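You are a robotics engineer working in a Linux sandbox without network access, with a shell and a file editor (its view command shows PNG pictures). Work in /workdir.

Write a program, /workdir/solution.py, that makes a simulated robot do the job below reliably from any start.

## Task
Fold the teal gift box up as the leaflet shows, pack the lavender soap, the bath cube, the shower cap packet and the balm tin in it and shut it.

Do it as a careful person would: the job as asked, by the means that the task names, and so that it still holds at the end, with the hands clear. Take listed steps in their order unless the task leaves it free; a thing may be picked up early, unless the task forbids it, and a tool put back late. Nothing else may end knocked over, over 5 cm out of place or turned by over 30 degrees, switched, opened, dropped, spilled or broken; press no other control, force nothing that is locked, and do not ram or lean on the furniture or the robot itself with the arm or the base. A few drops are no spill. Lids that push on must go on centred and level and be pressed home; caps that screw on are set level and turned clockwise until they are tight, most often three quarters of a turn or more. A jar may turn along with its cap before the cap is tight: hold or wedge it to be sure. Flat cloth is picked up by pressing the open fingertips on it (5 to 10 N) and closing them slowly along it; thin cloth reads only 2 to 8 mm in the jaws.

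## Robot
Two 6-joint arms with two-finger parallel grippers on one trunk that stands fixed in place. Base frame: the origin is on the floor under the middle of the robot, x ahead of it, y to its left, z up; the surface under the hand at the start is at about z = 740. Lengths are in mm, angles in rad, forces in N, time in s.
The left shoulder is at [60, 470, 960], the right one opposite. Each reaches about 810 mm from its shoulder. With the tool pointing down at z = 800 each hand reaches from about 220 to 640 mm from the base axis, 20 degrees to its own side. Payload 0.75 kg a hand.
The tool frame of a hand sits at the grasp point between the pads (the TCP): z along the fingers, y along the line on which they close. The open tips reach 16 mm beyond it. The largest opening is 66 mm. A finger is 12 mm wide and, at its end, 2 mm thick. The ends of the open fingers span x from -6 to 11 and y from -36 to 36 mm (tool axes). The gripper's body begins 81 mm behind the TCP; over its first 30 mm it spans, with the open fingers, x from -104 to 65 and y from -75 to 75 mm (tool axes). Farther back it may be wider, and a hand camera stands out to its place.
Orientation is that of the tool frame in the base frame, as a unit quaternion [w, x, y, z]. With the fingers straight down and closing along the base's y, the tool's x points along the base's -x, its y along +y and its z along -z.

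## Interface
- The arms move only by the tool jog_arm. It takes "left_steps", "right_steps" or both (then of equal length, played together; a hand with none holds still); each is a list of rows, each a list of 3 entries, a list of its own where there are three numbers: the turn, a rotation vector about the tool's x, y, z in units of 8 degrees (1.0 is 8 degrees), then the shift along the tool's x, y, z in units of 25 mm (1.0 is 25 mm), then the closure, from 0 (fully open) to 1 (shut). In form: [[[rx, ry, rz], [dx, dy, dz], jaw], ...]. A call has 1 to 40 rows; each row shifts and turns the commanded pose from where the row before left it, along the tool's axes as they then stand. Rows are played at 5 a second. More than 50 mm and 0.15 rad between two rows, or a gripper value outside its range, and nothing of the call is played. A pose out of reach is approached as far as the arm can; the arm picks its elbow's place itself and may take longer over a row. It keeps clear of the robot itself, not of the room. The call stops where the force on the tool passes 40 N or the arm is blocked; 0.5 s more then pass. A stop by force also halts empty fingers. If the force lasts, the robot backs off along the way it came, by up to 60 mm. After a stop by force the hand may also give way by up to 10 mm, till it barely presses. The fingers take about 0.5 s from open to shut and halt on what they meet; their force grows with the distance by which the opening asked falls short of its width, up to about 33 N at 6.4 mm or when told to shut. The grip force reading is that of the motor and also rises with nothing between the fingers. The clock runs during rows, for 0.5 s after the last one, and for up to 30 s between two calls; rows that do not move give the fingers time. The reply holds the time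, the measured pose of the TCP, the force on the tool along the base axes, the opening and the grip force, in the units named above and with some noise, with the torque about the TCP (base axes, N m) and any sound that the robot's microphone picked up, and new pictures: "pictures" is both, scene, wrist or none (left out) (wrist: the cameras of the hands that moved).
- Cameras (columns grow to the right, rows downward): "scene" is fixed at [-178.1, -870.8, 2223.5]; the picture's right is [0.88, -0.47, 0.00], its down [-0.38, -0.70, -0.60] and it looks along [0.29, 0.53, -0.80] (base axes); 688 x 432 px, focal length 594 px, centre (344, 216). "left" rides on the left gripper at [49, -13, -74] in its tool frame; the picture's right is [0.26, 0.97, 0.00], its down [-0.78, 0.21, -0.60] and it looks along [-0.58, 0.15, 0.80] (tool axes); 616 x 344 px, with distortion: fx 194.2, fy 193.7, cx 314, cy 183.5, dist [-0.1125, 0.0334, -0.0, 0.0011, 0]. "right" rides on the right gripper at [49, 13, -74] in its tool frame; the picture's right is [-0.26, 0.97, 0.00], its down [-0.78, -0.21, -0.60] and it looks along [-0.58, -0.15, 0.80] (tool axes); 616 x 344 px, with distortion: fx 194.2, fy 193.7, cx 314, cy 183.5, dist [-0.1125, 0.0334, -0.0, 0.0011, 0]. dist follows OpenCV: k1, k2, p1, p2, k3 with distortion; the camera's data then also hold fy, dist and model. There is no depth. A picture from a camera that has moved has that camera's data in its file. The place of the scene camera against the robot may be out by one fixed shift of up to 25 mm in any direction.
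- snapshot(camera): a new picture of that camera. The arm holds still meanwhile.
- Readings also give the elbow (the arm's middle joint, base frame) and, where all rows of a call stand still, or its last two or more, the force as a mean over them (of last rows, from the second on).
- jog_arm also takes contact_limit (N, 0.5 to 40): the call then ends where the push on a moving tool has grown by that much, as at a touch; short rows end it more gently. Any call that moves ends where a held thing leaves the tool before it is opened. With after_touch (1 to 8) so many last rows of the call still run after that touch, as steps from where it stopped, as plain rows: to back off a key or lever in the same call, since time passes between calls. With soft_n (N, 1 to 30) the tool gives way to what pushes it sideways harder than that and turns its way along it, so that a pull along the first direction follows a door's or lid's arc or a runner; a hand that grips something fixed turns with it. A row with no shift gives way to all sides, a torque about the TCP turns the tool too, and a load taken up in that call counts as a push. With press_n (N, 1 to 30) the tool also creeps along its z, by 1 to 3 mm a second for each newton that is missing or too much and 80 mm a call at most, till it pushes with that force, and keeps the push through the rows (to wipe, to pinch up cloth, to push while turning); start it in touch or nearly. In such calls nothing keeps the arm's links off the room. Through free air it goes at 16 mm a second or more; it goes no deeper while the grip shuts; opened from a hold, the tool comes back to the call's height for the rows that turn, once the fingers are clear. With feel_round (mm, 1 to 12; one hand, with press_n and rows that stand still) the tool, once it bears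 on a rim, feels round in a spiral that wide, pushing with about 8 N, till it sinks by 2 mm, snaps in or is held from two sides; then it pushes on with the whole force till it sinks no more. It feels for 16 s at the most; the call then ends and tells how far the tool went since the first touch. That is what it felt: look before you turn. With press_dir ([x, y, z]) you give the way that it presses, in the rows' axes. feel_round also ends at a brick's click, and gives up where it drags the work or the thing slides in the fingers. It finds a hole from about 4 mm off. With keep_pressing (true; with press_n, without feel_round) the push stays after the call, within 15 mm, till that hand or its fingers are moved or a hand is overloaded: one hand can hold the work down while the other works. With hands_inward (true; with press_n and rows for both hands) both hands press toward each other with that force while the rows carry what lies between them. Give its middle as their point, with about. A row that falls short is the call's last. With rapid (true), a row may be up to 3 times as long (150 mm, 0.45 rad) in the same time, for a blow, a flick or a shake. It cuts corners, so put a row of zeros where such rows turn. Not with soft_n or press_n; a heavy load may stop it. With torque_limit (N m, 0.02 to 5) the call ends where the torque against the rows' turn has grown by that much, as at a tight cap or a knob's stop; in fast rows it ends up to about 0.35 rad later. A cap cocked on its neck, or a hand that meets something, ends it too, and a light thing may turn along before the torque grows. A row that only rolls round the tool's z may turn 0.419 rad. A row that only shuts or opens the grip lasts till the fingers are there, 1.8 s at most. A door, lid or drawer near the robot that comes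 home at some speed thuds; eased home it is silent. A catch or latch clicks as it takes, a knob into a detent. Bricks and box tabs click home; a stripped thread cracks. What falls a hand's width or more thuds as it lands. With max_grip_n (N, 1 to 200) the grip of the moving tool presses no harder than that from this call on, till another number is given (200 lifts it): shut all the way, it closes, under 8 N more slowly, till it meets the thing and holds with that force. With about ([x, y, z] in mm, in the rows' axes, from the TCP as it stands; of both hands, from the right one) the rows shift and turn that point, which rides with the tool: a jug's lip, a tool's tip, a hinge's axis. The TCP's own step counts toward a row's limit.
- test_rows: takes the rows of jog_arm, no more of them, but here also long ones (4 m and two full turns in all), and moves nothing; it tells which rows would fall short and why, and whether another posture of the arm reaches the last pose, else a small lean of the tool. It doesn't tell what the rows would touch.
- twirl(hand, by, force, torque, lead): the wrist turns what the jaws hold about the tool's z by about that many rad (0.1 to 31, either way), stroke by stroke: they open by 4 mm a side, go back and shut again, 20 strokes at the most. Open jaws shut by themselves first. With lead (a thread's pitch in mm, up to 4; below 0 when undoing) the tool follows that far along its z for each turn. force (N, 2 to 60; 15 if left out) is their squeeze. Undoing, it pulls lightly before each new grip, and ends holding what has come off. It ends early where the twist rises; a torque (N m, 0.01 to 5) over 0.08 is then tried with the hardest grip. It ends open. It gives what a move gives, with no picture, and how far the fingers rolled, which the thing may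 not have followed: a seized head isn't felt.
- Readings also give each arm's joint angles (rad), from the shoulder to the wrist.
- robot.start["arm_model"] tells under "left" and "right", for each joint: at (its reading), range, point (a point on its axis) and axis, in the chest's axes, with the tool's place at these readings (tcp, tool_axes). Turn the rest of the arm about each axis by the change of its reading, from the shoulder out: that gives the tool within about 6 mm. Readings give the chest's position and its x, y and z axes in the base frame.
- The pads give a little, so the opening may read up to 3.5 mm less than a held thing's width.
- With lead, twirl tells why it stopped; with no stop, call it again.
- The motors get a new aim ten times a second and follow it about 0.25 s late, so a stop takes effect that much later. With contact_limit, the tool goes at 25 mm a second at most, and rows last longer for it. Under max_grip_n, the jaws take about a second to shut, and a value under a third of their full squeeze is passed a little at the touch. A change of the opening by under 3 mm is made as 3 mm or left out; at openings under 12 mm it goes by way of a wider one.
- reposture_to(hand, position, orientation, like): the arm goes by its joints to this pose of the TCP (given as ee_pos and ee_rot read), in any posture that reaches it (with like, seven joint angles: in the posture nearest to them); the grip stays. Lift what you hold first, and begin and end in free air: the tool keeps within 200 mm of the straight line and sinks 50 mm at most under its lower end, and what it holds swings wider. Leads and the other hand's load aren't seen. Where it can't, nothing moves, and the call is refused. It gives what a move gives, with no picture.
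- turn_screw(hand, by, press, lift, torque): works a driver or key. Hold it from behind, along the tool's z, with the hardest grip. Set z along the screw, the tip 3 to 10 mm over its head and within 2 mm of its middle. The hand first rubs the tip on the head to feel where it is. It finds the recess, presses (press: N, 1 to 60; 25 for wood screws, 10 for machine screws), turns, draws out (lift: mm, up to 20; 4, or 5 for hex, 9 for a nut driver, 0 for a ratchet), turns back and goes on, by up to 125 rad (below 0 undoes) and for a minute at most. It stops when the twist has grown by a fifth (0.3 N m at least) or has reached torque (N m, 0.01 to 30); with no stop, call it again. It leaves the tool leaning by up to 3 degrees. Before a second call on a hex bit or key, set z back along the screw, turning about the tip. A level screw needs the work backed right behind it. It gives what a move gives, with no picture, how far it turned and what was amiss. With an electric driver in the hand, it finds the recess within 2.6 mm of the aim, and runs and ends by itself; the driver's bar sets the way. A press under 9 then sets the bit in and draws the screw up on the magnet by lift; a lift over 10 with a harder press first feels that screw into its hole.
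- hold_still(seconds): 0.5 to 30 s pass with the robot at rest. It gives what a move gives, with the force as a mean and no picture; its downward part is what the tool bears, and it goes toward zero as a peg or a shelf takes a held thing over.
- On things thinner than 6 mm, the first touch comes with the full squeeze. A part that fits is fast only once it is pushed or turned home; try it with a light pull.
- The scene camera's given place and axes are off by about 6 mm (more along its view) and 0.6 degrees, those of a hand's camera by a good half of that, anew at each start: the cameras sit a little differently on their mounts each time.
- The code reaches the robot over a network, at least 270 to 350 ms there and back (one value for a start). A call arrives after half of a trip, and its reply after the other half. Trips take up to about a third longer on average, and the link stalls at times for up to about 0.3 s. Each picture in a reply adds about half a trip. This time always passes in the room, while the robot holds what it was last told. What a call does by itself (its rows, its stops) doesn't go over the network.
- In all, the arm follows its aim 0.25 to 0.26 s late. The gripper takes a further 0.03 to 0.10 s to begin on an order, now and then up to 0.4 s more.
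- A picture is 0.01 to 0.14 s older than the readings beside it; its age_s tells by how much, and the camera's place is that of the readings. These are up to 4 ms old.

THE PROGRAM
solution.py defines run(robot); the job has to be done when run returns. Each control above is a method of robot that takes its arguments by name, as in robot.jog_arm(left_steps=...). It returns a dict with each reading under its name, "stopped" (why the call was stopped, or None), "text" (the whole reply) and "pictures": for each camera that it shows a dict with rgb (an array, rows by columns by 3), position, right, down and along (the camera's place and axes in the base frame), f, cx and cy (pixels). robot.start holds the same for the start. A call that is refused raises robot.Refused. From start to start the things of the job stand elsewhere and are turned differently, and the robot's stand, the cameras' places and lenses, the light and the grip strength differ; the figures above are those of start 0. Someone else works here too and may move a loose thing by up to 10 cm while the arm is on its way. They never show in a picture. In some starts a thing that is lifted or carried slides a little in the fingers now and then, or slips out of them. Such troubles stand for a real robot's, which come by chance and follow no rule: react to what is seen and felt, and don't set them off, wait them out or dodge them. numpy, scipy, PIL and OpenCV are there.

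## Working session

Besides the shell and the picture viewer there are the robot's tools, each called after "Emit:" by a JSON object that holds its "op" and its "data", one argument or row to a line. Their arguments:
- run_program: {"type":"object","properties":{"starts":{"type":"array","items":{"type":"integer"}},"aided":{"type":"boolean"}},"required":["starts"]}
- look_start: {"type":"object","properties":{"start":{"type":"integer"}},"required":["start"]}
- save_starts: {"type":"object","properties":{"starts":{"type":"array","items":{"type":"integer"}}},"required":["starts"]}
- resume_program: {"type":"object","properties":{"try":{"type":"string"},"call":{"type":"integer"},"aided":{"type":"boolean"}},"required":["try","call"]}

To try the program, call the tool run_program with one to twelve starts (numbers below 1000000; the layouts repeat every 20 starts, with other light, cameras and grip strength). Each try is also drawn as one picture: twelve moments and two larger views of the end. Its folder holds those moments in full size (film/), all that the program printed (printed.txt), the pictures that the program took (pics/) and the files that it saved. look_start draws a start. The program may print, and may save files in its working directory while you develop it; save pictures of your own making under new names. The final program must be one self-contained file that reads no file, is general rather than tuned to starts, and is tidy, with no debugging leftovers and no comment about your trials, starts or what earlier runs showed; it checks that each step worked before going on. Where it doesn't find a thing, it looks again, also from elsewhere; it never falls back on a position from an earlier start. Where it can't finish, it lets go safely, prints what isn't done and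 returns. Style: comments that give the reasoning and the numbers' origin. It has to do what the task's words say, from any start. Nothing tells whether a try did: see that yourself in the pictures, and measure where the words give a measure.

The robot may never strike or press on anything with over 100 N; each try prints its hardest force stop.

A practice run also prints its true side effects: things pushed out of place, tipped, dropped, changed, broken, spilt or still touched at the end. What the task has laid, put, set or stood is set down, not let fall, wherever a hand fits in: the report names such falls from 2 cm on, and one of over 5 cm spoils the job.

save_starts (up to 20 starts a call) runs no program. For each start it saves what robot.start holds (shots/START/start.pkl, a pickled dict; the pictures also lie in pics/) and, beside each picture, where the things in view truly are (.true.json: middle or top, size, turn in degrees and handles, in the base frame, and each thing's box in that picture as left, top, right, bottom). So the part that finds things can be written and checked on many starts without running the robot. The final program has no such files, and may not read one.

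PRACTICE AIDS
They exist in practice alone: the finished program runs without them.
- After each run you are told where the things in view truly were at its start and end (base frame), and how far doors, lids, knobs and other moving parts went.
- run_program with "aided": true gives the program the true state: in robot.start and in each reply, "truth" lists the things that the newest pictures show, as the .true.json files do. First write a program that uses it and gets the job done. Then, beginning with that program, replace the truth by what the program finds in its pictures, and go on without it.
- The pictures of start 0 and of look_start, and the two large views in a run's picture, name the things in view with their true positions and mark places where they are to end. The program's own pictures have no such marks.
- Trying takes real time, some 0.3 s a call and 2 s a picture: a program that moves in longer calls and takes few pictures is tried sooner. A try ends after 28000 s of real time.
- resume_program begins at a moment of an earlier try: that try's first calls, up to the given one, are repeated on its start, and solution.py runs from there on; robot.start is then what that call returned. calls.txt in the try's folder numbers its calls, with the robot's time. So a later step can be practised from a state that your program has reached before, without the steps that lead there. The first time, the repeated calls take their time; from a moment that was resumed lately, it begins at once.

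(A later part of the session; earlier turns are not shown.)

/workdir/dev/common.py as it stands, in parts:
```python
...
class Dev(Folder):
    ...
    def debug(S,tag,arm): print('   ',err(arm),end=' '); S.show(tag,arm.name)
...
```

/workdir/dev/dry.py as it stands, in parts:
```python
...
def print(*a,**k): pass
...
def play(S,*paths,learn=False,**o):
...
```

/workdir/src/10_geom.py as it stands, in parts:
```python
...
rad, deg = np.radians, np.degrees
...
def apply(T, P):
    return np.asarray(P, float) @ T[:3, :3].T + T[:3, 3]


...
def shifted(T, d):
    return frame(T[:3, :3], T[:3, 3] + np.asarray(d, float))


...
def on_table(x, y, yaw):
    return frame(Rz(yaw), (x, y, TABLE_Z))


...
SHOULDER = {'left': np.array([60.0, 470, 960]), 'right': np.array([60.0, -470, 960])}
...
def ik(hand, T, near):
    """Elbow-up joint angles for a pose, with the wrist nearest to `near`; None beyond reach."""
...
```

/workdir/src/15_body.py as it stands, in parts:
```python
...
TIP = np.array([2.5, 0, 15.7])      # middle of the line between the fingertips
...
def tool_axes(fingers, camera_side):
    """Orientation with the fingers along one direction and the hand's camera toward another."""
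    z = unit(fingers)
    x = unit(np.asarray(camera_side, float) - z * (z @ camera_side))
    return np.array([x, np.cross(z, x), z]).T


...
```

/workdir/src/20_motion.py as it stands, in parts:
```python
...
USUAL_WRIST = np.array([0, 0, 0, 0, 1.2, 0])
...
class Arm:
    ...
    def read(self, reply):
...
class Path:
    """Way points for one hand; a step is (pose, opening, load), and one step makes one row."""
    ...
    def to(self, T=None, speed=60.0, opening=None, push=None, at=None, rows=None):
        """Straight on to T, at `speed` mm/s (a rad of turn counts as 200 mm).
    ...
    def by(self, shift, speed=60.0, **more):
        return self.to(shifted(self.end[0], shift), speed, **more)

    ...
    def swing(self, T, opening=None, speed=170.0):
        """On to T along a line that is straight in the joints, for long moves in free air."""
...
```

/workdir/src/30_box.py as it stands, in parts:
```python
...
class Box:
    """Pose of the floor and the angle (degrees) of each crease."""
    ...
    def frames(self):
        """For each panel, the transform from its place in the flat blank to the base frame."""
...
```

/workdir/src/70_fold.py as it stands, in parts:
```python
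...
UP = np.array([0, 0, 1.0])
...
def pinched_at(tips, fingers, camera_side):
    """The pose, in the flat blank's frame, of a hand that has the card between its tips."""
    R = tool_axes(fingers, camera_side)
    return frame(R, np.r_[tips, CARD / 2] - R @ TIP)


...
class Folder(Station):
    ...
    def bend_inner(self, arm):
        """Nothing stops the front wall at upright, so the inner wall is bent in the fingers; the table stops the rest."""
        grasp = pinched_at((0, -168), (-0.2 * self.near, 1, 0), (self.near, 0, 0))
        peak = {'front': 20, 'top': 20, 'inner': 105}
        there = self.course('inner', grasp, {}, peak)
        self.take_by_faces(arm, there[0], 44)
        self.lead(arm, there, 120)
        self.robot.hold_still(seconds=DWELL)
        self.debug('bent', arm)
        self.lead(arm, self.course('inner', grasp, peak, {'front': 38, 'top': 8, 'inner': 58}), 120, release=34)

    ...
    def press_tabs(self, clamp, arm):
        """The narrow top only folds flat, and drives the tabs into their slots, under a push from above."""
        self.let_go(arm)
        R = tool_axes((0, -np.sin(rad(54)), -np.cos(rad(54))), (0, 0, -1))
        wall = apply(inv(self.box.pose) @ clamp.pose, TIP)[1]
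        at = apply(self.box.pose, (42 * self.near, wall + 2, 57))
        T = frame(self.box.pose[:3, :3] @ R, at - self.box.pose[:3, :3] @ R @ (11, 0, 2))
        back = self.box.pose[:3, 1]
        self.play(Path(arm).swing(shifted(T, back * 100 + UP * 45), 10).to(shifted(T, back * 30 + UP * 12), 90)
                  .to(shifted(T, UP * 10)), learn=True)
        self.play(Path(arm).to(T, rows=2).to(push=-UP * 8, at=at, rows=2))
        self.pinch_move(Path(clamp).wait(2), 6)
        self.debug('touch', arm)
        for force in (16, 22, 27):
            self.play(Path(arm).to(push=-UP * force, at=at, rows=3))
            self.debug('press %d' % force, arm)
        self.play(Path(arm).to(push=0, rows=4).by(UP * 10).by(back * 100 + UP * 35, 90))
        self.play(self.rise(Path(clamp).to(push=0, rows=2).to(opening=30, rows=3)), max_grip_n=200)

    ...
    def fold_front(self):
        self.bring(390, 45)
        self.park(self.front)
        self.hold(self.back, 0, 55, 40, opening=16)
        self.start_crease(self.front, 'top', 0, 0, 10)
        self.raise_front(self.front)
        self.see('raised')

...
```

```bash
cd /workdir; cat dev/common.py dev/exp15.py dev/mk.sh dev/d.sh dev/dry.py dev/dry_hooks.py dev/lib.py dev/sheet.py; tail -40 runs/032_start19/printed.txt
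```

```text
import pickle
np.set_printoptions(precision=1,suppress=True,linewidth=200)
SHORT={'front wall':'front','wall top':'top','inner wall':'inner','back wall':'back','lid':'lid','lid flap':'flap','right side':'side+','left side':'side-','right front ear':'ear_f+','left front ear':'ear_f-','right back ear':'ear_b+','left back ear':'ear_b-','right lid wing':'wing+','left lid wing':'wing-'}
class Spy:
    """passes calls on and logs pictures with the truth"""
    def __init__(s,robot): s.r=robot; s.start=robot.start; s.Refused=robot.Refused; s.truth={}; s.n=0
    def __getattr__(s,k):
        def f(**kw):
            r=getattr(s.r,k)(**kw); s.n+=1
            if r.get('pictures'):
                for t in r.get('truth',[]): s.truth[t['name']]=t
            for key in r:
                if 'sound' in key or 'hear' in key: print('   SOUND',s.n,key,r[key])
            if r.get('stopped'): print('   STOP',s.n,r['stopped'][:90])
            for key in r:
                if 'out of reach' in key: print('   REACH',s.n,key,r[key])
            return r
        return f
LOG=dict(shots=[],marks={})
def startkey(robot): return [round(v) for v in robot.start['left_ee_pos']+robot.start['right_ee_pos']]
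def tpose(tr):
    b=tr['teal gift box']; return on_table(b['centre'][0],b['centre'][1],rad(b['yaw']))
TRUE0={13:(472,1,175),0:(371,22,-149),7:(369,-27,-26),19:(440,63,-177)}
def err(a): return '%s err %s F %s w %.0f'%(a.name[0],a.pose[:3,3]-a.goal[:3,3],a.felt.round(),a.width)
class Dev(Folder):
    def boot(S):
        if RESUME:
            d=pickle.loads(RESUME); S.robot.n=d['n']
            for h,a in S.arms.items(): a.__dict__.update(d['arms'][h])
            S.__dict__.update(d['self']); S.box=Box(*d['box']); S.take_sides(); return d['name']
        k=np.array(startkey(S.robot))
        S.st=[s for s,c in CAL.items() if c['key'] is not None and np.abs(k-c['key']).max()<2][0]; c=CAL[S.st]
        for h,a in S.arms.items(): a.offset,a.mount,_=[np.array(x) for x in c['cal'][h]]; a.goal=a.pose
        S.scene_pose=np.array(c['scene']); S.box=Box(np.array(c['box'])); S.take_sides(); S.rest(*S.arms.values())
    def mark(S,name):
        own={k:v for k,v in S.__dict__.items() if k not in('robot','arms','reply','box','front','back','lastV')}
        LOG['marks'][name]=pickle.dumps(dict(name=name,n=S.robot.n,arms={h:dict(a.__dict__) for h,a in S.arms.items()},self=own,box=(S.box.pose,S.box.angles)))
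        print('== mark',name,'call',S.robot.n); pickle.dump(LOG,open('log.pkl','wb'))
    def show(S,tag,*cams):
        S.robot.truth.clear(); V=S.lastV=S.look(*(cams or ('scene',))); tr=S.robot.truth
        ang={SHORT[n[14:]]:t['now'] for n,t in tr.items() if 'now' in t}; b=tr.get('teal gift box',{})
        print('[%d] %s t=%.0f'%(S.robot.n,tag,S.reply.get('t')),*[round(v) for v in b.get('centre',[])],b.get('yaw'),b.get('tilt') or '',' '.join('%s:%d'%(k,round(v)) for k,v in sorted(ang.items()) if abs(v-S.box.angles[k])>1.4))
        LOG['shots'].append(dict(tag=tag,views=[dict(name=v.name,rgb=v.rgb,f=v.f,centre=v.centre,dist=v.dist,pose=v.pose) for v in V],truth=dict(tr),ang=ang,box=(S.box.pose,dict(S.box.angles)),tools={h:(a.pose,a.width) for h,a in S.arms.items()}))
        pickle.dump(LOG,open('log.pkl','wb')); return ang
    def debug(S,tag,arm): print('   ',err(arm),end=' '); S.show(tag,arm.name)
    def see(S,tag,*cams):
        ang=S.show(tag,*(cams or ('scene','left','right'))); x,y,w=TRUE0[S.st]
        M=np.array(CAL[S.st]['box'])@inv(on_table(x,y,rad(w)))
        g=S.box.but(ang,M@tpose(S.robot.truth) if 'teal gift box' in S.robot.truth else None); S.box,sd=fit_box(S.lastV,g,{},3.)
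        LOG['shots'][-1]['fit']=(S.box.pose,dict(S.box.angles))
        d=untwist(inv(g.pose)@S.box.pose)[2:5]
        if np.abs(d[1:]).max()>4: print('   fit-truth',d,sd)
def steps(robot,todo):
    S=Dev(Spy(robot)); done=S.boot(); names=[n for n,_ in todo]
    for n,f in todo[names.index(done)+1 if done else 0:]:
        try: f(S)
        except (Failed,robot.Refused) as e:
            print('FAILED',n,repr(e)[:200]); S.show('failed','scene','left','right'); return
        S.robot.hold_still(seconds=.5); S.mark(n)
def run(robot):
    steps(robot,[('drag',lambda S:S.bring(400,45)),('sides',Dev.fold_sides),('fears',Dev.fold_front_ears),('bears',Dev.fold_back_ears),('front',Dev.fold_front),('bend',Dev.fold_front1),('roll',Dev.fold_front2),('tabs',Dev.fold_front3)])
# usage: mk.sh dev/expN.py [RUNDIR MARK]
cd /workdir
python3 - "$2" "$3" <<'P'
import sys,pickle
r=None
if sys.argv[1]:
    r=pickle.load(open(sys.argv[1]+'/log.pkl','rb'))['marks'][sys.argv[2]]; print('resume at call',pickle.loads(r)['n'])
open('tmp/resume.py','w').write('RESUME=%r\n'%r)
P
cat src/[1-8]*.py dev/cal.py tmp/resume.py dev/common.py "$1" > solution.py
cd /workdir; python3 dev/dry.py ${1:-19} 2>&1 | cut -c1-250 | grep -v '\^' | tail -${2:-12}
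# dry run of solution.py's steps with an ideal robot: reports reach failures and clearances
import sys,re,pickle
sys.path.insert(0,'/workdir'); src=open('/workdir/solution.py').read(); exec(compile(src,'solution.py','exec')); _p=print
def print(*a,**k): pass
st=int(sys.argv[1]) if len(sys.argv)>1 else 13
s0=pickle.load(open(f'/workdir/shots/{st}/start.pkl','rb'))
class Fake:
    start=s0; Refused=Exception
    def __getattr__(s,k): return lambda **kw: s0
W={}
def note(k,v,where):
    if v<W.get(k,(1e9,))[0]: W[k]=(v,where)
def play(S,*paths,learn=False,**o):
    rows=max(len(p.steps) for p in paths); plans=[S.aims(p,rows) for p in paths]; who=sys._getframe(1).f_code.co_name+':%d'%sys._getframe(1).f_lineno
    F=S.box.frames()
    for k in range(rows):
        now={h:(a.goal,a.opening) for h,a in S.arms.items()}
        for p,pl in zip(paths,plans):
            T,w,_=(p.steps+[p.end]*rows)[k]; now[p.arm.name]=(T,w); q=pl[0][k][0]
            P=apply(T,block_points(gripper_blocks(w))); body=apply(T,block_points(gripper_blocks(w,False)))
            note('plat',gap_to_blocks(P,PLATFORM),who); note('table',body[:,2].min()-740,who)
            note('leaf',((600-P[:,0])+(P[:,2]-740)*.4).min(),who)
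            Wp=T[:3,3]-199.8*T[:3,2]-SHOULDER[p.arm.name]; note('reach',605.8-np.linalg.norm(Wp),who); note('joint',1000*np.minimum(q-Q_LOW,Q_HIGH-q)[[0,1,3,4,5]].min(),who); note('q4',1000*abs(q[4]),who)
            for n in NAMES:
                O=PANELS[n][3]; pts=apply(inv(T)@F[n],RIM_POINT[RIM_PANEL==NAMES.index(n)])
                if len(pts): note('card',gap_to_blocks(pts,gripper_blocks(w,False)),who+' '+n)
        note('hands',gap_between_hands(*now['left'],*now['right']),who)
    for p,(aims,q,way) in zip(paths,plans):
        a=p.arm; a.q=q; a.aim=q; a.goal,a.opening,a.load=p.end; a.width=a.opening+(5 if 0<a.opening<66 else 0)
Dev.play=play; Dev.regain_aim=lambda S,a:setattr(a,'aim_known',True); Dev.show=lambda *a:{}; Dev.debug=lambda *a:None; Dev.see=lambda *a:None
Station.__init__=lambda S,r:Rig.__init__(S,r)
def mark(S,name):
    _p(name,' | '.join('%s %.0f %s'%(k,v,w if v<(25 if k not in('joint','q4') else 150) else '') for k,(v,w) in W.items())); W.clear()
Dev.mark=mark
def after(meth,fn):
    old=getattr(Dev,meth)
    def new(S,*a,**k): r=old(S,*a,**k); fn(S,*a,**k); return r
    setattr(Dev,meth,new)
after('lift_from_flat',lambda S,arm,c,b:setattr(S,'_lift',1))
_st=Dev.standing
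def standing(S,name):
    if getattr(S,'_lift',0): S._lift=0; S.box.angles[name]=28
    if getattr(S,'_sw',0): S.box.angles[name]=S._sw; S._sw=0
    return _st(S,name)
Dev.standing=standing
after('sweep',lambda S,arm,c,a,peak:setattr(S,'_sw',.59*peak))
after('twist_ear',lambda S,arm,name,peak:S.box.angles.update({name:.59*peak}))
exec(open('/workdir/dev/dry_hooks.py').read())
run(Fake())
after('raise_front',lambda S,arm:S.box.angles.update(front=42,top=2,inner=13))
after('bend_inner',lambda S,arm:S.box.angles.update(front=38,top=8,inner=58))
after('roll_front',lambda S,arm:S.box.angles.update(front=90,top=90,inner=90))
import glob,pickle,json,sys,time
for _f in sorted(glob.glob('/workdir/src/[1-8]*.py')): exec(compile(open(_f).read(),_f,'exec'))
np.set_printoptions(precision=1,suppress=True,linewidth=200)
def start(i):
    s=pickle.load(open(f'/workdir/shots/{i}/start.pkl','rb'))
    if 'pictures' not in s: s['pictures']={k:s[k] for k in('scene','left','right')}
    th={}
    for c in ['scene','left','right']:
        for t in json.load(open(f'/workdir/shots/{i}/pics/000_{c}.true.json'))['things']: th[t['name']]=t
    return s,th
def draw(view,box,k=1,pose=None,col=(0,0,255),im=None):
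    if im is None: im=cv2.resize(view.rgb[...,::-1],None,fx=k,fy=k,interpolation=cv2.INTER_CUBIC)
    F=box.frames()
    for n in NAMES:
        O=PANELS[n][3]; P=np.vstack([a+(b-a)*np.linspace(0,1,12)[:,None] for a,b in zip(O,np.roll(O,-1,0))])
        P=apply(F[n],np.c_[P,0*P[:,0]+CARD/2]); uv,ok=view.project(P,pose); uv=np.int32(((uv+.5)*k-.5)*8)
        for i in range(len(P)-1):
            if ok[i] and ok[i+1]: cv2.line(im,tuple(map(int,uv[i])),tuple(map(int,uv[i+1])),col,1,cv2.LINE_AA,3)
    return im
# usage: sheet.py RUN_DIR cols scale cams(comma) [tag regex] [crop x0,y0,x1,y1]
import sys,re,pickle,cv2,numpy as np
o=pickle.load(open(sys.argv[1]+'/log.pkl','rb')); cols=int(sys.argv[2]); k=float(sys.argv[3]); cams=sys.argv[4].split(','); pat=sys.argv[5] if len(sys.argv)>5 else '.'
crop=[int(x) for x in sys.argv[6].split(',')] if len(sys.argv)>6 else None
ims=[]
for i,s in enumerate(o['shots']):
    if not re.search(pat,'%d:%s'%(i,s['tag'])): continue
    for v in s['views']:
        if v['name'] not in cams: continue
        im=((v['rgb'][...,::-1]/255.)**.7*255).astype('u1')
        if crop: im=im[crop[1]:crop[3],crop[0]:crop[2]]
        im=cv2.resize(im,None,fx=k,fy=k,interpolation=cv2.INTER_CUBIC if k>1 else cv2.INTER_AREA); cv2.putText(im,'%d:%s'%(i,s['tag']),(3,14),0,.5,(0,0,255),1); ims.append(im)
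H=max(i.shape[0] for i in ims);W=max(i.shape[1] for i in ims)
ims=[cv2.copyMakeBorder(i,0,H-i.shape[0],0,W-i.shape[1],0) for i in ims]
while len(ims)%cols: ims.append(ims[0]*0)
cv2.imwrite('/workdir/tmp/v.png',np.vstack([np.hstack(ims[r:r+cols]) for r in range(0,len(ims),cols)]))
[30] pinched t=63 404 56 741 -179.0  
   catch cmd -2.1 roll -1.2 w 58.5
[39] pinched t=81 406 60 741 -180.0  side-:4
   catch cmd -1.0 roll -0.4 w 59.8
[50] pinched t=103 409 59 741 -177.0  side-:19
    l err [-1.6 -4.5  6.8] F [ 3. -2.  4.] w 66 [56] peak t=120 407 58 741 -177.0  ear_b-:-14 ear_f-:-15 side-:145
[60] swept t=137 407 57 741 -177.0  side-:86
    l err [-0.9 -6.3  8.7] F [ 2. -1.  6.] w 66 [64] peak t=145 407 57 741 -177.0  ear_b-:-26 ear_f-:-26 side-:148
[68] swept t=162 407 57 741 -177.0  ear_b-:-12 ear_f-:-12 side-:88
   catch cmd -1.6 roll -1.6 w 59.3
[81] pinched t=197 412 57 741 -178.0  side+:16
    l err [4.5 2.6 3.9] F [-5.  3.  6.] w 66 [87] peak t=215 415 48 741 180.0  ear_b+:-27 ear_f+:-27 side+:149
[91] swept t=232 415 48 741 180.0  ear_b+:-12 ear_f+:-12 side+:89
== mark sides call 92
   grip 1.0
    l err [ 0.9  0.1 -2.4] F [ 16. -12.   2.] w 1 [102] twisted t=268 416 48 741 179.0  ear_f-:147
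[106] ear t=286 414 48 741 180.0  ear_f-:87
   grip 1.0
    l err [ 1.2 -1.8 -0.9] F [ 3. -5.  0.] w 1 [112] twisted t=310 415 47 741 179.0  ear_f+:147
[116] ear t=328 415 47 741 179.0  ear_f+:88
== mark fears call 117
[128] dragged t=360 388 -5 741 -178.0  
   grip 1.0
    r err [-6.4  5.1 -3.5] F [ 9. 11. -1.] w 1 [137] twisted t=390 384 -3 742 -180.0 1 ear_b-:153 side-:84
[141] ear t=408 386 -2 741 -179.0  ear_b-:92 side-:87
   grip 1.0
    r err [-1.3  5.1  1.5] F [-1.  4. -6.] w 1 [146] twisted t=428 387 -2 743 -179.0 1 ear_b+:157 side+:85
[150] ear t=446 385 -3 741 -179.0  ear_b+:94
== mark bears call 151
[162] dragged t=478 393 41 741 -180.0  top:0
   catch cmd -1.4 roll -1.7 w 58.0
[175] pinched t=514 392 36 741 -180.0  top:1
   catch cmd -0.8 roll -0.9 w 57.7
[186] pinched t=536 392 35 741 -180.0  inner:9
    l err [-2.1 -4.   0.7] F [ 2.  0. -2.] w 66 [189] front up t=547 392 35 741 -180.0  ear_f+:89 ear_f-:89 front:80 inner:18 top:7
[193] raised t=551 392 35 741 -180.0  front:39 inner:12
== mark front call 194
   grip 1.0
FAILED bend Failed('the left hand cannot reach [394. 125. 789.]')
[201] failed t=568 393 36 741 180.0  
```

View /workdir/start0/pics/000_scene.png

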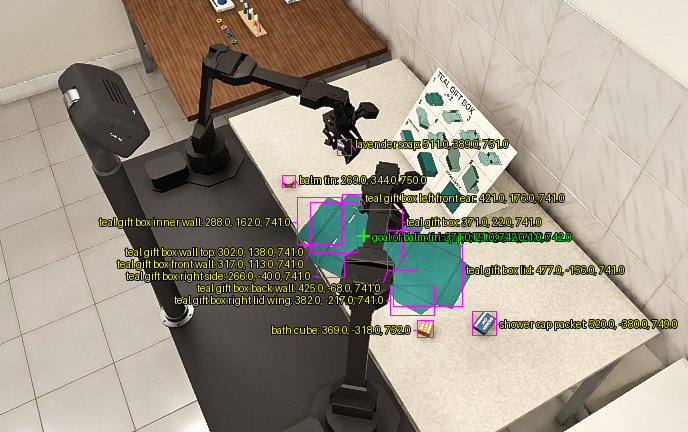

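```bash
cd /workdir; python3 dev/sheet.py runs/032_start19 2 1 scene,left,right 'failed|raised'; ls runs | tail -5; ls runs/032_start19
```

```text
028_start19
029_start19
030_start19
031_start19
032_start19
calls.txt
film
film.png
log.pkl
pics
printed.txt
solution.py
```

View /workdir/tmp/v.png

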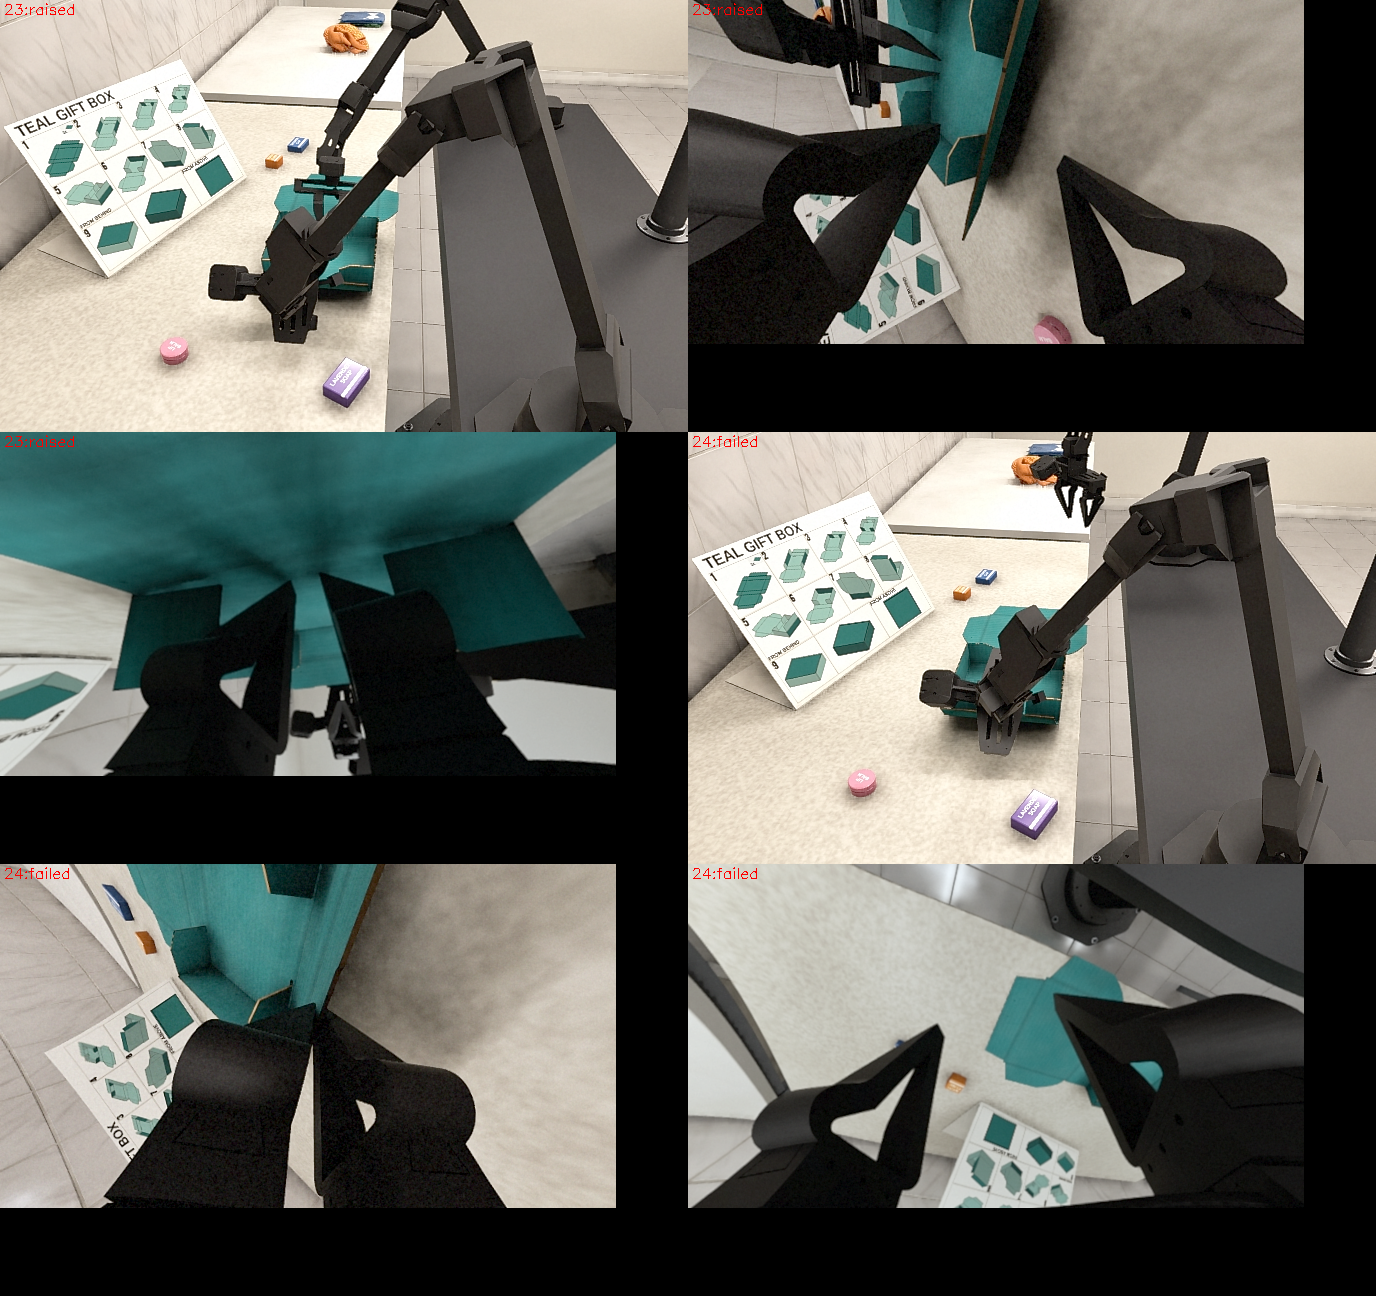

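```bash
cd /workdir; cat > dev/t17.py <<'E'
exec(open('dev/lib.py').read())
np.set_printoptions(precision=2)
for (x,y) in ((392,35),(385,60),(400,70)):
  for lean in (0.2,0.35,0.5):
    g=pinched_at((0,-168),(-lean,1,0),(1,0,0)); out=[]
    for st in ((39,0,12),(30,10,60),(20,20,105)):
        T=Box(on_table(x,y,np.pi),dict(zip(('front','top','inner'),st))).frames()['inner']@g
        W=T[:3,3]-199.8*T[:3,2]-SHOULDER['left']; q=ik('left',T,USUAL_WRIST); out.append((round(np.linalg.norm(W)),None if q is None else q[[1,3,4,5]]))
    print(x,y,lean,out)
E
python3 dev/t17.py
```

```text
392 35 0.2 [(332, array([ 0.38, -1.5 ,  0.47,  0.79])), (458, array([ 0.56,  0.32,  0.99, -1.04])), (584, array([ 1.21,  0.66,  1.93, -0.95]))]
392 35 0.35 [(309, array([ 0.36, -2.  ,  0.37,  1.23])), (438, array([ 0.52,  0.49,  0.88, -1.2 ])), (565, array([ 1.12,  0.73,  1.79, -1.02]))]
392 35 0.5 [(292, array([ 0.35,  0.57, -0.38, -1.4 ])), (421, array([ 0.51,  0.68,  0.82, -1.4 ])), (547, array([ 1.06,  0.81,  1.68, -1.08]))]
385 60 0.2 [(315, array([ 0.35, -1.52,  0.5 ,  0.87])), (434, array([ 0.5 ,  0.33,  0.93, -1.03])), (559, array([ 1.09,  0.64,  1.82, -1.02]))]
385 60 0.35 [(291, array([ 0.32, -2.  ,  0.41,  1.29])), (414, array([ 0.46,  0.51,  0.83, -1.22])), (540, array([ 1.03,  0.73,  1.7 , -1.08]))]
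385 60 0.5 [(272, array([ 0.32,  0.62, -0.43, -1.4 ])), (397, array([ 0.45,  0.71,  0.77, -1.42])), (521, array([ 0.98,  0.82,  1.61, -1.15]))]
400 70 0.2 [(324, array([ 0.37, -1.45,  0.52,  0.84])), (437, array([ 0.51,  0.33,  0.92, -0.99])), (558, array([ 1.09,  0.66,  1.8 , -1.  ]))]
400 70 0.35 [(300, array([ 0.34, -1.89,  0.43,  1.22])), (416, array([ 0.47,  0.51,  0.82, -1.17])), (538, array([ 1.02,  0.75,  1.68, -1.07]))]
400 70 0.5 [(280, array([ 0.33,  0.74, -0.43, -1.47])), (398, array([ 0.45,  0.72,  0.75, -1.39])), (519, array([ 0.97,  0.84,  1.58, -1.14]))]
```

```bash
cd /workdir; sed -i 's/pinched_at((0, -168), (-0.2 \* self.near, 1, 0)/pinched_at((0, -168), (-0.3 * self.near, 1, 0)/; s/self.bring(390, 45)/self.bring(390, 62)/' src/70_fold.py; sh dev/mk.sh dev/exp15.py; sh dev/d.sh 19 10; sh dev/mk.sh dev/exp15.py runs/032_start19 front
```

```text
drag plat 141  | table 54  | leaf 99  | reach 129  | joint 451  | q4 535  | card 53  | hands 77 
sides plat 22 lift_from_flat:948 | table 28  | leaf 32  | reach 26  | joint 94 lift_from_flat:948 | q4 429  | card 17 hold:898 ear_b- | hands 18 sweep:977
fears plat 55  | table 28  | leaf 42  | reach 32  | joint 288  | q4 520  | card 17 go_over:884 ear_b- | hands 39 
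bears plat 43  | table 28  | leaf 57  | reach 24 go_over:884 | joint 244  | q4 494  | card 40  | hands 39 
front plat 88  | table 28  | leaf 116  | reach 95  | joint 332  | q4 492  | card 19 pinch_move:936 ear_f+ | hands 19 pinch_move:936
bend plat 114  | table 23 lead:1032 | leaf 139  | reach 59  | joint 184  | q4 281  | card 5 lead:1032 side+ | hands 185 
roll plat 129  | table 24 pinch_move:936 | leaf 22 pinch_move:936 | reach 56  | joint 304  | q4 492  | card 17 pinch_move:936 inner | hands 56 
tabs plat 93  | table 28  | leaf 39  | reach 50  | joint 218  | q4 448  | card 18 press_tabs:1134 side+ | hands 14 press_tabs:1134
resume at call 194
```

Emit:
{"op": "resume_program", "data": {
  "try": "runs/032_start19",
  "call": 194,
  "aided": true
}}

```text
start 19: the program ran to its end; ended at 666 s after 47 calls; force stops 0; side effects: guest box front is still touched; guest box inner is still touched; picture: runs/033_start19/film.png
truly, at the start (base frame, mm): teal gift box middle [440.0, 63.0, 741.0], turned -177.0 degrees; lavender soap middle [318.0, 325.0, 751.0], turned -116.0 degrees; teal gift box inside top [440.0, 62.0, 742.0], turned -177.0 degrees; bath cube middle [569.0, -326.0, 752.0], turned -103.0 degrees; shower cap packet middle [528.0, -432.0, 749.0], turned -101.0 degrees; balm tin middle [582.0, 297.0, 750.0], turned -24.0 degrees; teal gift box right lid wing middle [340.0, -155.0, 741.0], turned to 0.0 degrees (shut 90.0, open 0.0); teal gift box wall top middle [432.0, 197.0, 741.0], turned to -0.0 degrees (shut 90.0, open 0.0); teal gift box right front ear middle [312.0, 162.0, 741.0], turned to -0.0 degrees (shut 90.0, open 0.0); teal gift box front wall middle [434.0, 168.0, 741.0], turned to -0.0 degrees (shut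 90.0, open 0.0); teal gift box inner wall middle [430.0, 224.0, 741.0], turned to -0.0 degrees (shut 90.0, open 0.0); teal gift box lid middle [452.0, -145.0, 741.0], turned to 0.0 degrees (shut 90.0, open 0.0); teal gift box lid flap middle [458.0, -242.0, 741.0], turned to 0.0 degrees (shut 90.0, open 0.0); teal gift box right back ear middle [325.0, -49.0, 741.0], turned to 0.0 degrees (shut 90.0, open 0.0); teal gift box right side middle [318.0, 56.0, 741.0], turned to 0.0 degrees (shut 90.0, open 0.0); teal gift box back wall middle [446.0, -43.0, 741.0], turned to -0.0 degrees (shut 90.0, open 0.0)
truly, at the end (base frame, mm): teal gift box middle [395.0, 51.0, 791.0], turned -177.0 degrees; lavender soap middle [318.0, 325.0, 751.0], turned -116.0 degrees; teal gift box inside top [395.0, 50.0, 792.0], turned -177.0 degrees; bath cube middle [569.0, -326.0, 752.0], turned -103.0 degrees; shower cap packet middle [528.0, -432.0, 749.0], turned -101.0 degrees; balm tin middle [582.0, 297.0, 750.0], turned -24.0 degrees; teal gift box right back ear middle [330.0, -31.0, 795.0], turned to 93.5 degrees (shut 90.0, open 0.0); teal gift box left side middle [487.0, 52.0, 828.0], turned to 90.9 degrees (shut 90.0, open 0.0); teal gift box right side middle [297.0, 42.0, 806.0], turned to 91.0 degrees (shut 90.0, open 0.0); teal gift box inner wall middle [387.0, 106.0, 838.0], turned to 97.2 degrees (shut 90.0, open 0.0); teal gift box wall top middle [384.0, 122.0, 858.0], turned to 42.3 degrees (shut 90.0, open 0.0); teal gift box front wall middle [387.0, 127.0, 830.0], turned to 86.4 degrees (shut 90.0, open 0.0); teal gift box back wall middle [402.0, -53.0, 774.0], turned to 1.8 degrees (shut 90.0, open 0.0); teal gift box right front ear middle [321.0, 120.0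, 821.0], turned to 89.5 degrees (shut 90.0, open 0.0); teal gift box left back ear middle [465.0, -25.0, 811.0], turned to 90.7 degrees (shut 90.0, open 0.0); teal gift box lid middle [408.0, -154.0, 763.0], turned to 1.8 degrees (shut 90.0, open 0.0)
truly, parts that move: teal gift box right lid wing turns from 90 (shut) to 0 (open) degrees: 0 at the start, 0 to 0.3 on the way, 0.3 at the end; teal gift box wall top turns from 90 (shut) to 0 (open) degrees: -0 at the start, -0.4 to 66.8 on the way, 42.3 at the end; teal gift box right front ear turns from 90 (shut) to 0 (open) degrees: -0 at the start, -27.4 to 147 on the way, 89.5 at the end; teal gift box front wall turns from 90 (shut) to 0 (open) degrees: -0 at the start, -1 to 90.6 on the way, 86.4 at the end; teal gift box inner wall turns from 90 (shut) to 0 (open) degrees: -0 at the start, -0 to 142.9 on the way, 97.2 at the end; teal gift box lid turns from 90 (shut) to 0 (open) degrees: 0 at the start, -0.9 to 1.8 on the way, 1.8 at the end; teal gift box lid flap turns from 90 (shut) to 0 (open) degrees: 0 at the start, 0 to 0.4 on the way, 0.3 at the end; teal gift box right back ear turns from 90 (shut) to 0 (open) degrees: 0 at the start, -27.3 to 157.4 on the way, 93.5 at the end
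   grip 1.0
    l err [-0.3  1.2 -0.8] F [  8. -13.  -3.] w 1 [201] bent t=572 394 37 741 -179.0  front:21 inner:115 top:9
[205] bent t=591 393 36 741 -179.0  front:35 inner:68
== mark bend call 206
    l err [ 1.1  2.6 -0.2] F [ 5. -2. -2.] w 55 [213] up t=619 392 32 741 -179.0  front:77 inner:90 top:4
    l err [0.7 1.7 1.4] F [ 2. -1.  1.] w 42 [215] level t=623 392 31 741 -179.0  ear_f+:89 front:78 inner:110 side+:90 side-:90 top:7
    l err [ 0.5 -6.7 10.9] F [ 5. -5.  5.] w 34 [217] mid t=627 392 31 741 -179.0  ear_f+:90 front:83 inner:120 side+:91 side-:91
    l err [-0.8 -8.9 13.3] F [ 2. -6.  1.] w 17 [219] down t=632 391 32 741 -178.0  ear_f+:90 front:90 inner:143 side+:91 side-:91 top:11
    l err [-0.5 -4.5 10.5] F [ 2. -3.  4.] w 6 [221] squeezed t=634 391 31 741 -178.0  ear_f+:90 front:91 inner:129 side+:91 side-:91 top:48
== mark roll call 222
    r err [ 0.1 -1.   1.5] F [4. 7. 6.] w 10 [227] touch t=647 392 32 741 -179.0  ear_f+:90 ear_f-:90 front:90 inner:124 side+:91 side-:91 top:55
    r err [-1.5 -3.2  1.1] F [ 1.  7. 13.] w 9 [229] press 16 t=650 392 31 741 -178.0  ear_f+:90 front:90 inner:116 side+:91 side-:91 top:64
    r err [-1.8 -3.4  0.9] F [ 4. 10. 19.] w 9 [231] press 22 t=652 392 31 741 -178.0  ear_f+:90 front:90 inner:114 side+:91 side-:91 top:66
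    r err [-2.3 -3.4  1. ] F [ 8. 18. 23.] w 9 [233] press 27 t=655 392 30 741 -178.0  ear_f+:90 front:90 inner:114 side+:91 side-:91 top:66
[238] rolled t=663 395 51 791 -177.0 12 back:2 ear_f+:90 front:86 inner:97 lid:2 side+:91 side-:91 top:42
   fit-truth [33.5  5.5 -8.5] [0.8 0.2 4. ]
== mark tabs call 239
```

```bash
cd /workdir; python3 dev/sheet.py runs/033_start19 2 1.3 right,left 'touch|press 27|squeezed|down'
```

```text
(no output)
```

View /workdir/tmp/v.png

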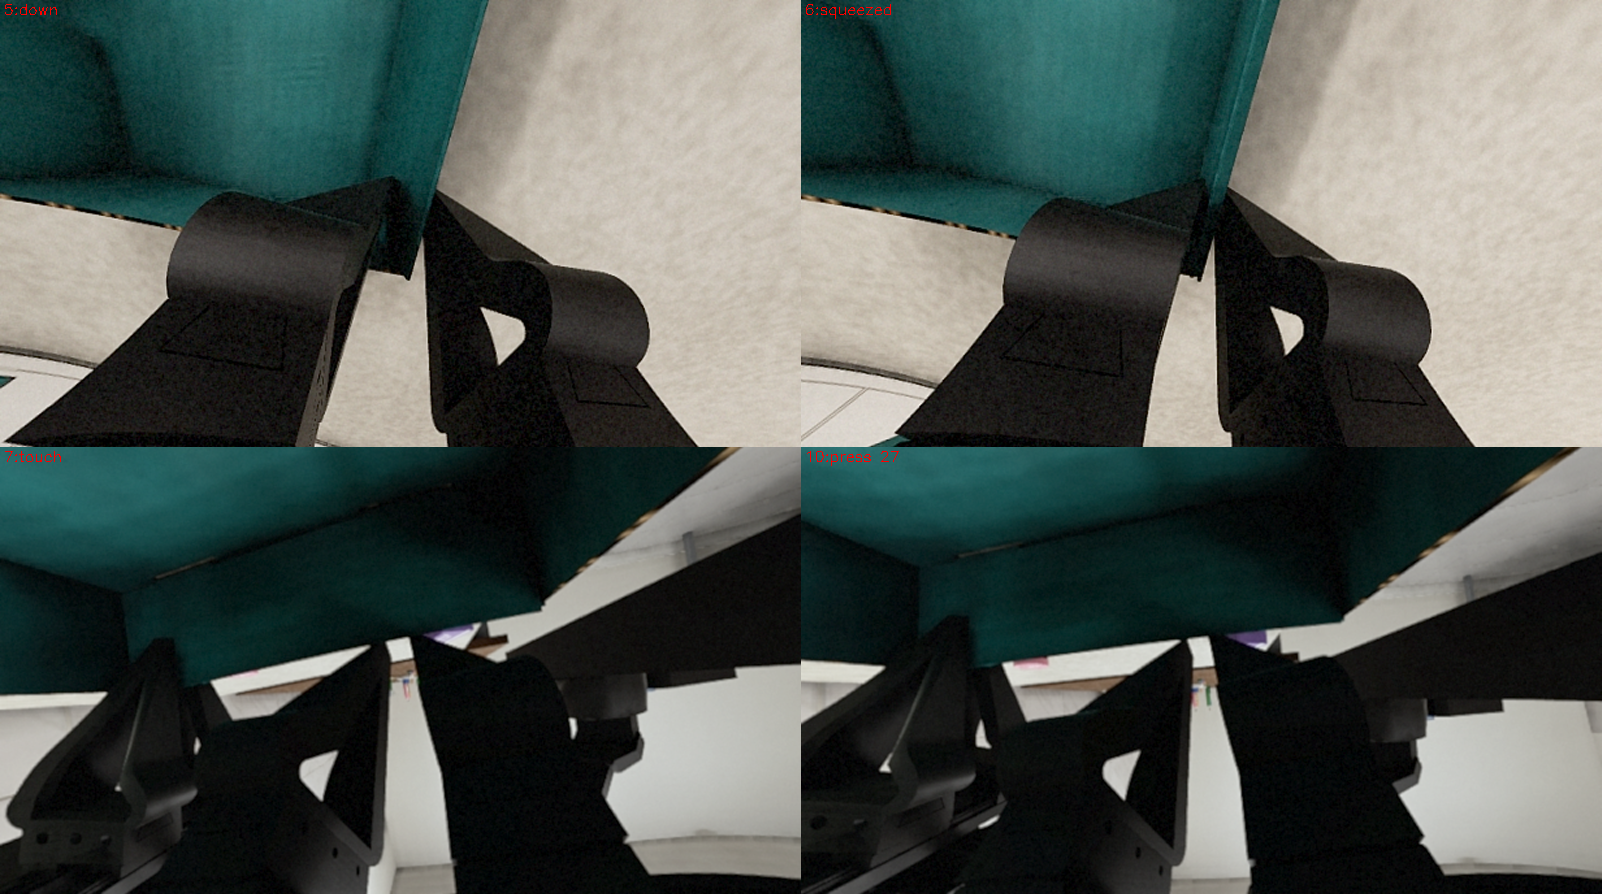

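```bash
cd /workdir; cat > dev/t18.py <<'E'
exec(open('dev/lib.py').read())
o=pickle.load(open('runs/033_start19/log.pkl','rb')); ims=[]
for i in (7,10):
    v=o['shots'][i]['views'][0]; im=v['rgb'][...,::-1][0:170,60:440].astype(float)
    im=(np.clip(im/90,0,1)**.6*255).astype('u1'); ims.append(cv2.resize(im,None,fx=4,fy=4,interpolation=cv2.INTER_CUBIC))
cv2.imwrite('tmp/v.png',np.vstack(ims))
E
python3 dev/t18.py
```

```text
(no output)
```

View /workdir/tmp/v.png

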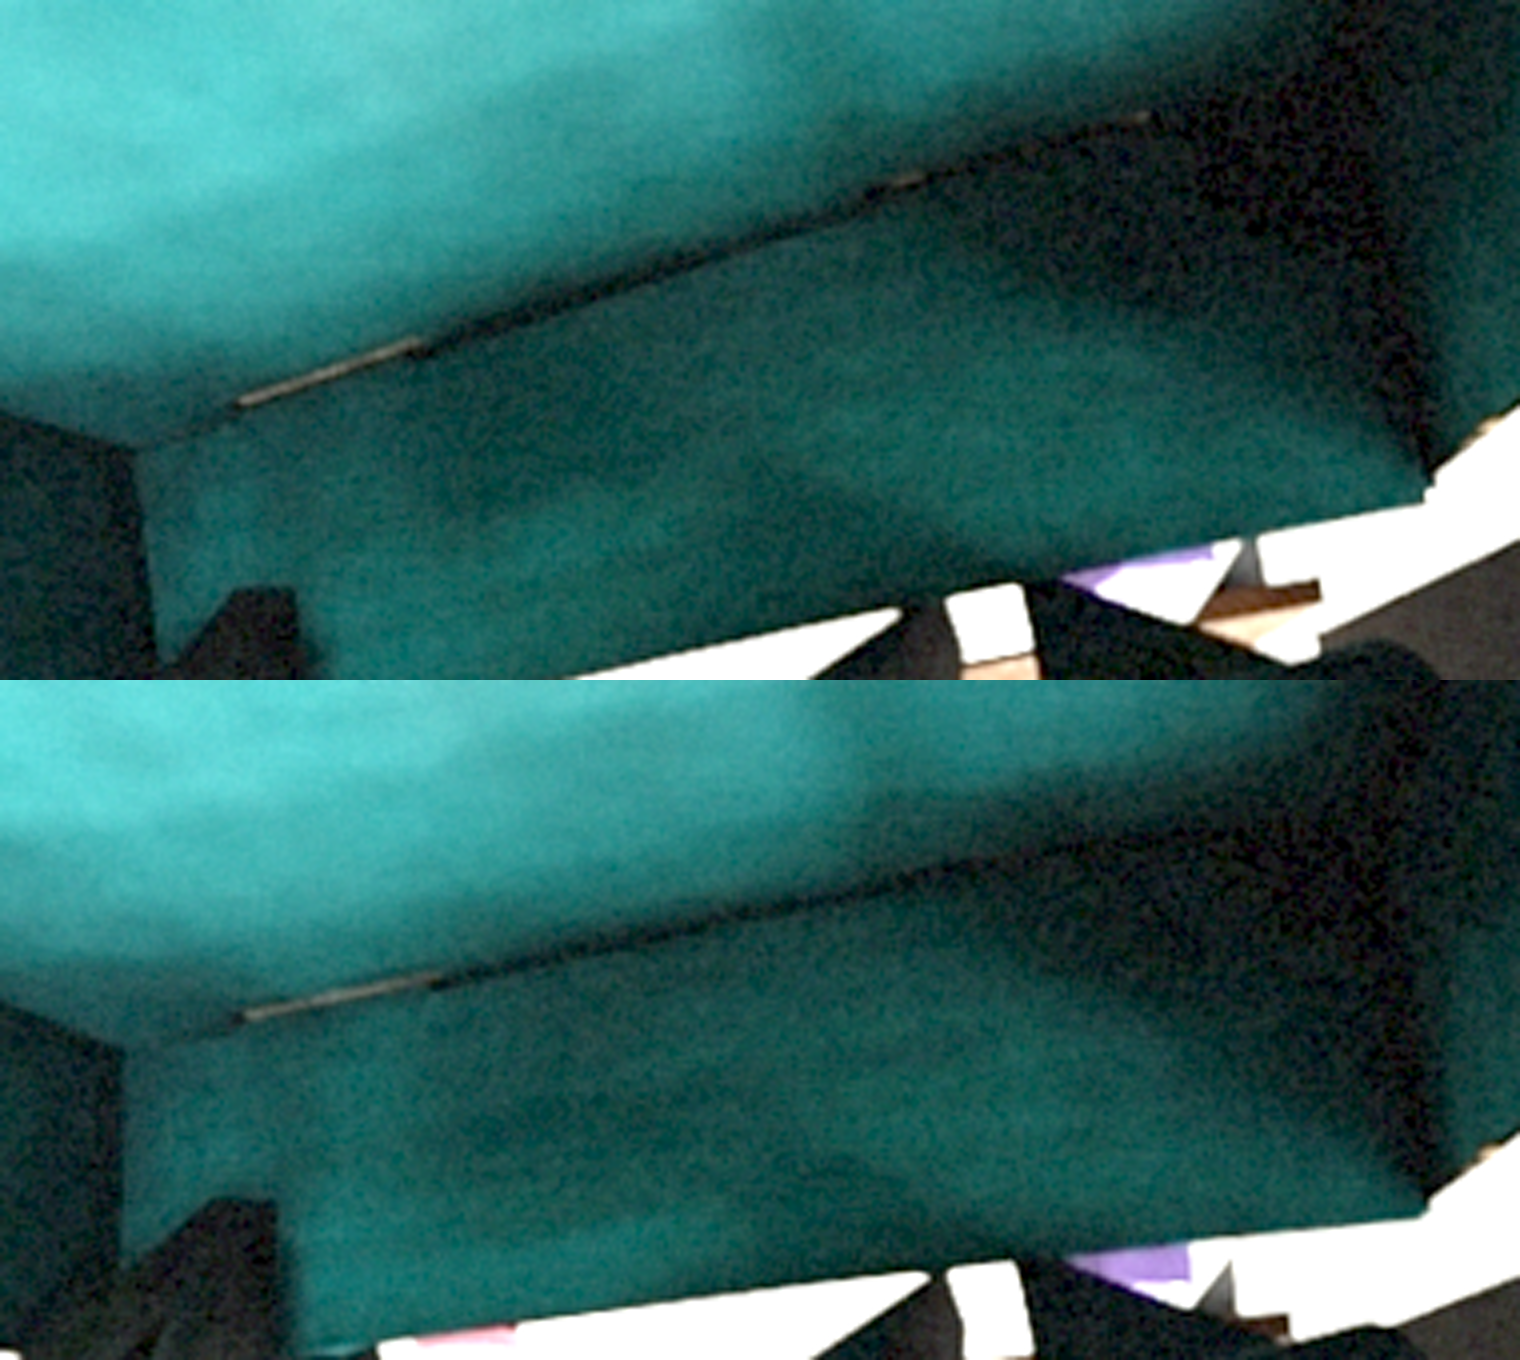

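```bash
cd /workdir; python3 - <<'E'
s=open('src/70_fold.py').read()
s=s.replace("R = tool_axes((0, -np.sin(rad(54)), -np.cos(rad(54))), (0, 0, -1))","R = tool_axes((0, -np.sin(rad(76)), -np.cos(rad(76))), (0, 0, -1))")
s=s.replace("self.play(Path(arm).swing(shifted(T, back * 100 + UP * 45), 10).to(shifted(T, back * 30 + UP * 12), 90)\n                  .to(shifted(T, UP * 10)), learn=True)","self.play(Path(arm).swing(shifted(T, back * 60 + UP * 75), 10).to(shifted(T, back * 10 + UP * 45), 90)\n                  .to(shifted(T, UP * 10)), learn=True)")
s=s.replace("""self.play(Path(arm).to(push=0, rows=4).by(UP * 10).by(back * 100 + UP * 35, 90))""","""self.play(Path(clamp).to(opening=12, rows=2))
        self.debug('unclamped', arm)
        self.play(Path(arm).to(push=-UP * 10, at=at, rows=3))
        self.debug('light', arm)
        self.play(Path(arm).to(push=0, rows=4).by(UP * 40).by(back * 60 + UP * 35, 90))
        self.debug('off', arm)""")
s=s.replace("to(opening=30, rows=3)), max_grip_n=200)","to(opening=60, rows=3)), max_grip_n=200)")
open('src/70_fold.py','w').write(s)
E
sh dev/mk.sh dev/exp15.py; sh dev/d.sh 19 1; sh dev/mk.sh dev/exp15.py runs/033_start19 roll
```

```text
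tabs plat 93  | table 19 press_tabs:1134 | leaf 39  | reach 50  | joint 150  | q4 10 press_tabs:1132 | card 0 press_tabs:1134 side+ | hands 11 press_tabs:1132
resume at call 222
```

```bash
cd /workdir; python3 - <<'E'
s=open('src/70_fold.py').read()
s=s.replace("R = tool_axes((0, -np.sin(rad(76)), -np.cos(rad(76))), (0, 0, -1))","R = tool_axes((-0.1 * self.near, -np.sin(rad(28)), -np.cos(rad(28))), (0, 1, 0))")
s=s.replace("at = apply(self.box.pose, (42 * self.near, wall + 2, 57))","at = apply(self.box.pose, (58 * self.near, wall + 2, 57))")
s=s.replace("@ R @ (11, 0, 2))","@ R @ TIP)")
s=s.replace("swing(shifted(T, back * 60 + UP * 75), 10).to(shifted(T, back * 10 + UP * 45), 90)","swing(shifted(T, back * 60 + UP * 45), 0)")
s=s.replace(".by(UP * 40).by(back * 60 + UP * 35, 90))",".by(UP * 10).by(back * 60 + UP * 35, 90))")
open('src/70_fold.py','w').write(s)
E
sh dev/mk.sh dev/exp15.py; sh dev/d.sh 19 1; sh dev/mk.sh dev/exp15.py runs/033_start19 roll
```

```text
tabs plat 74  | table 28  | leaf 39  | reach 37  | joint 206  | q4 501  | card 39  | hands 19 press_tabs:1134
resume at call 222
```

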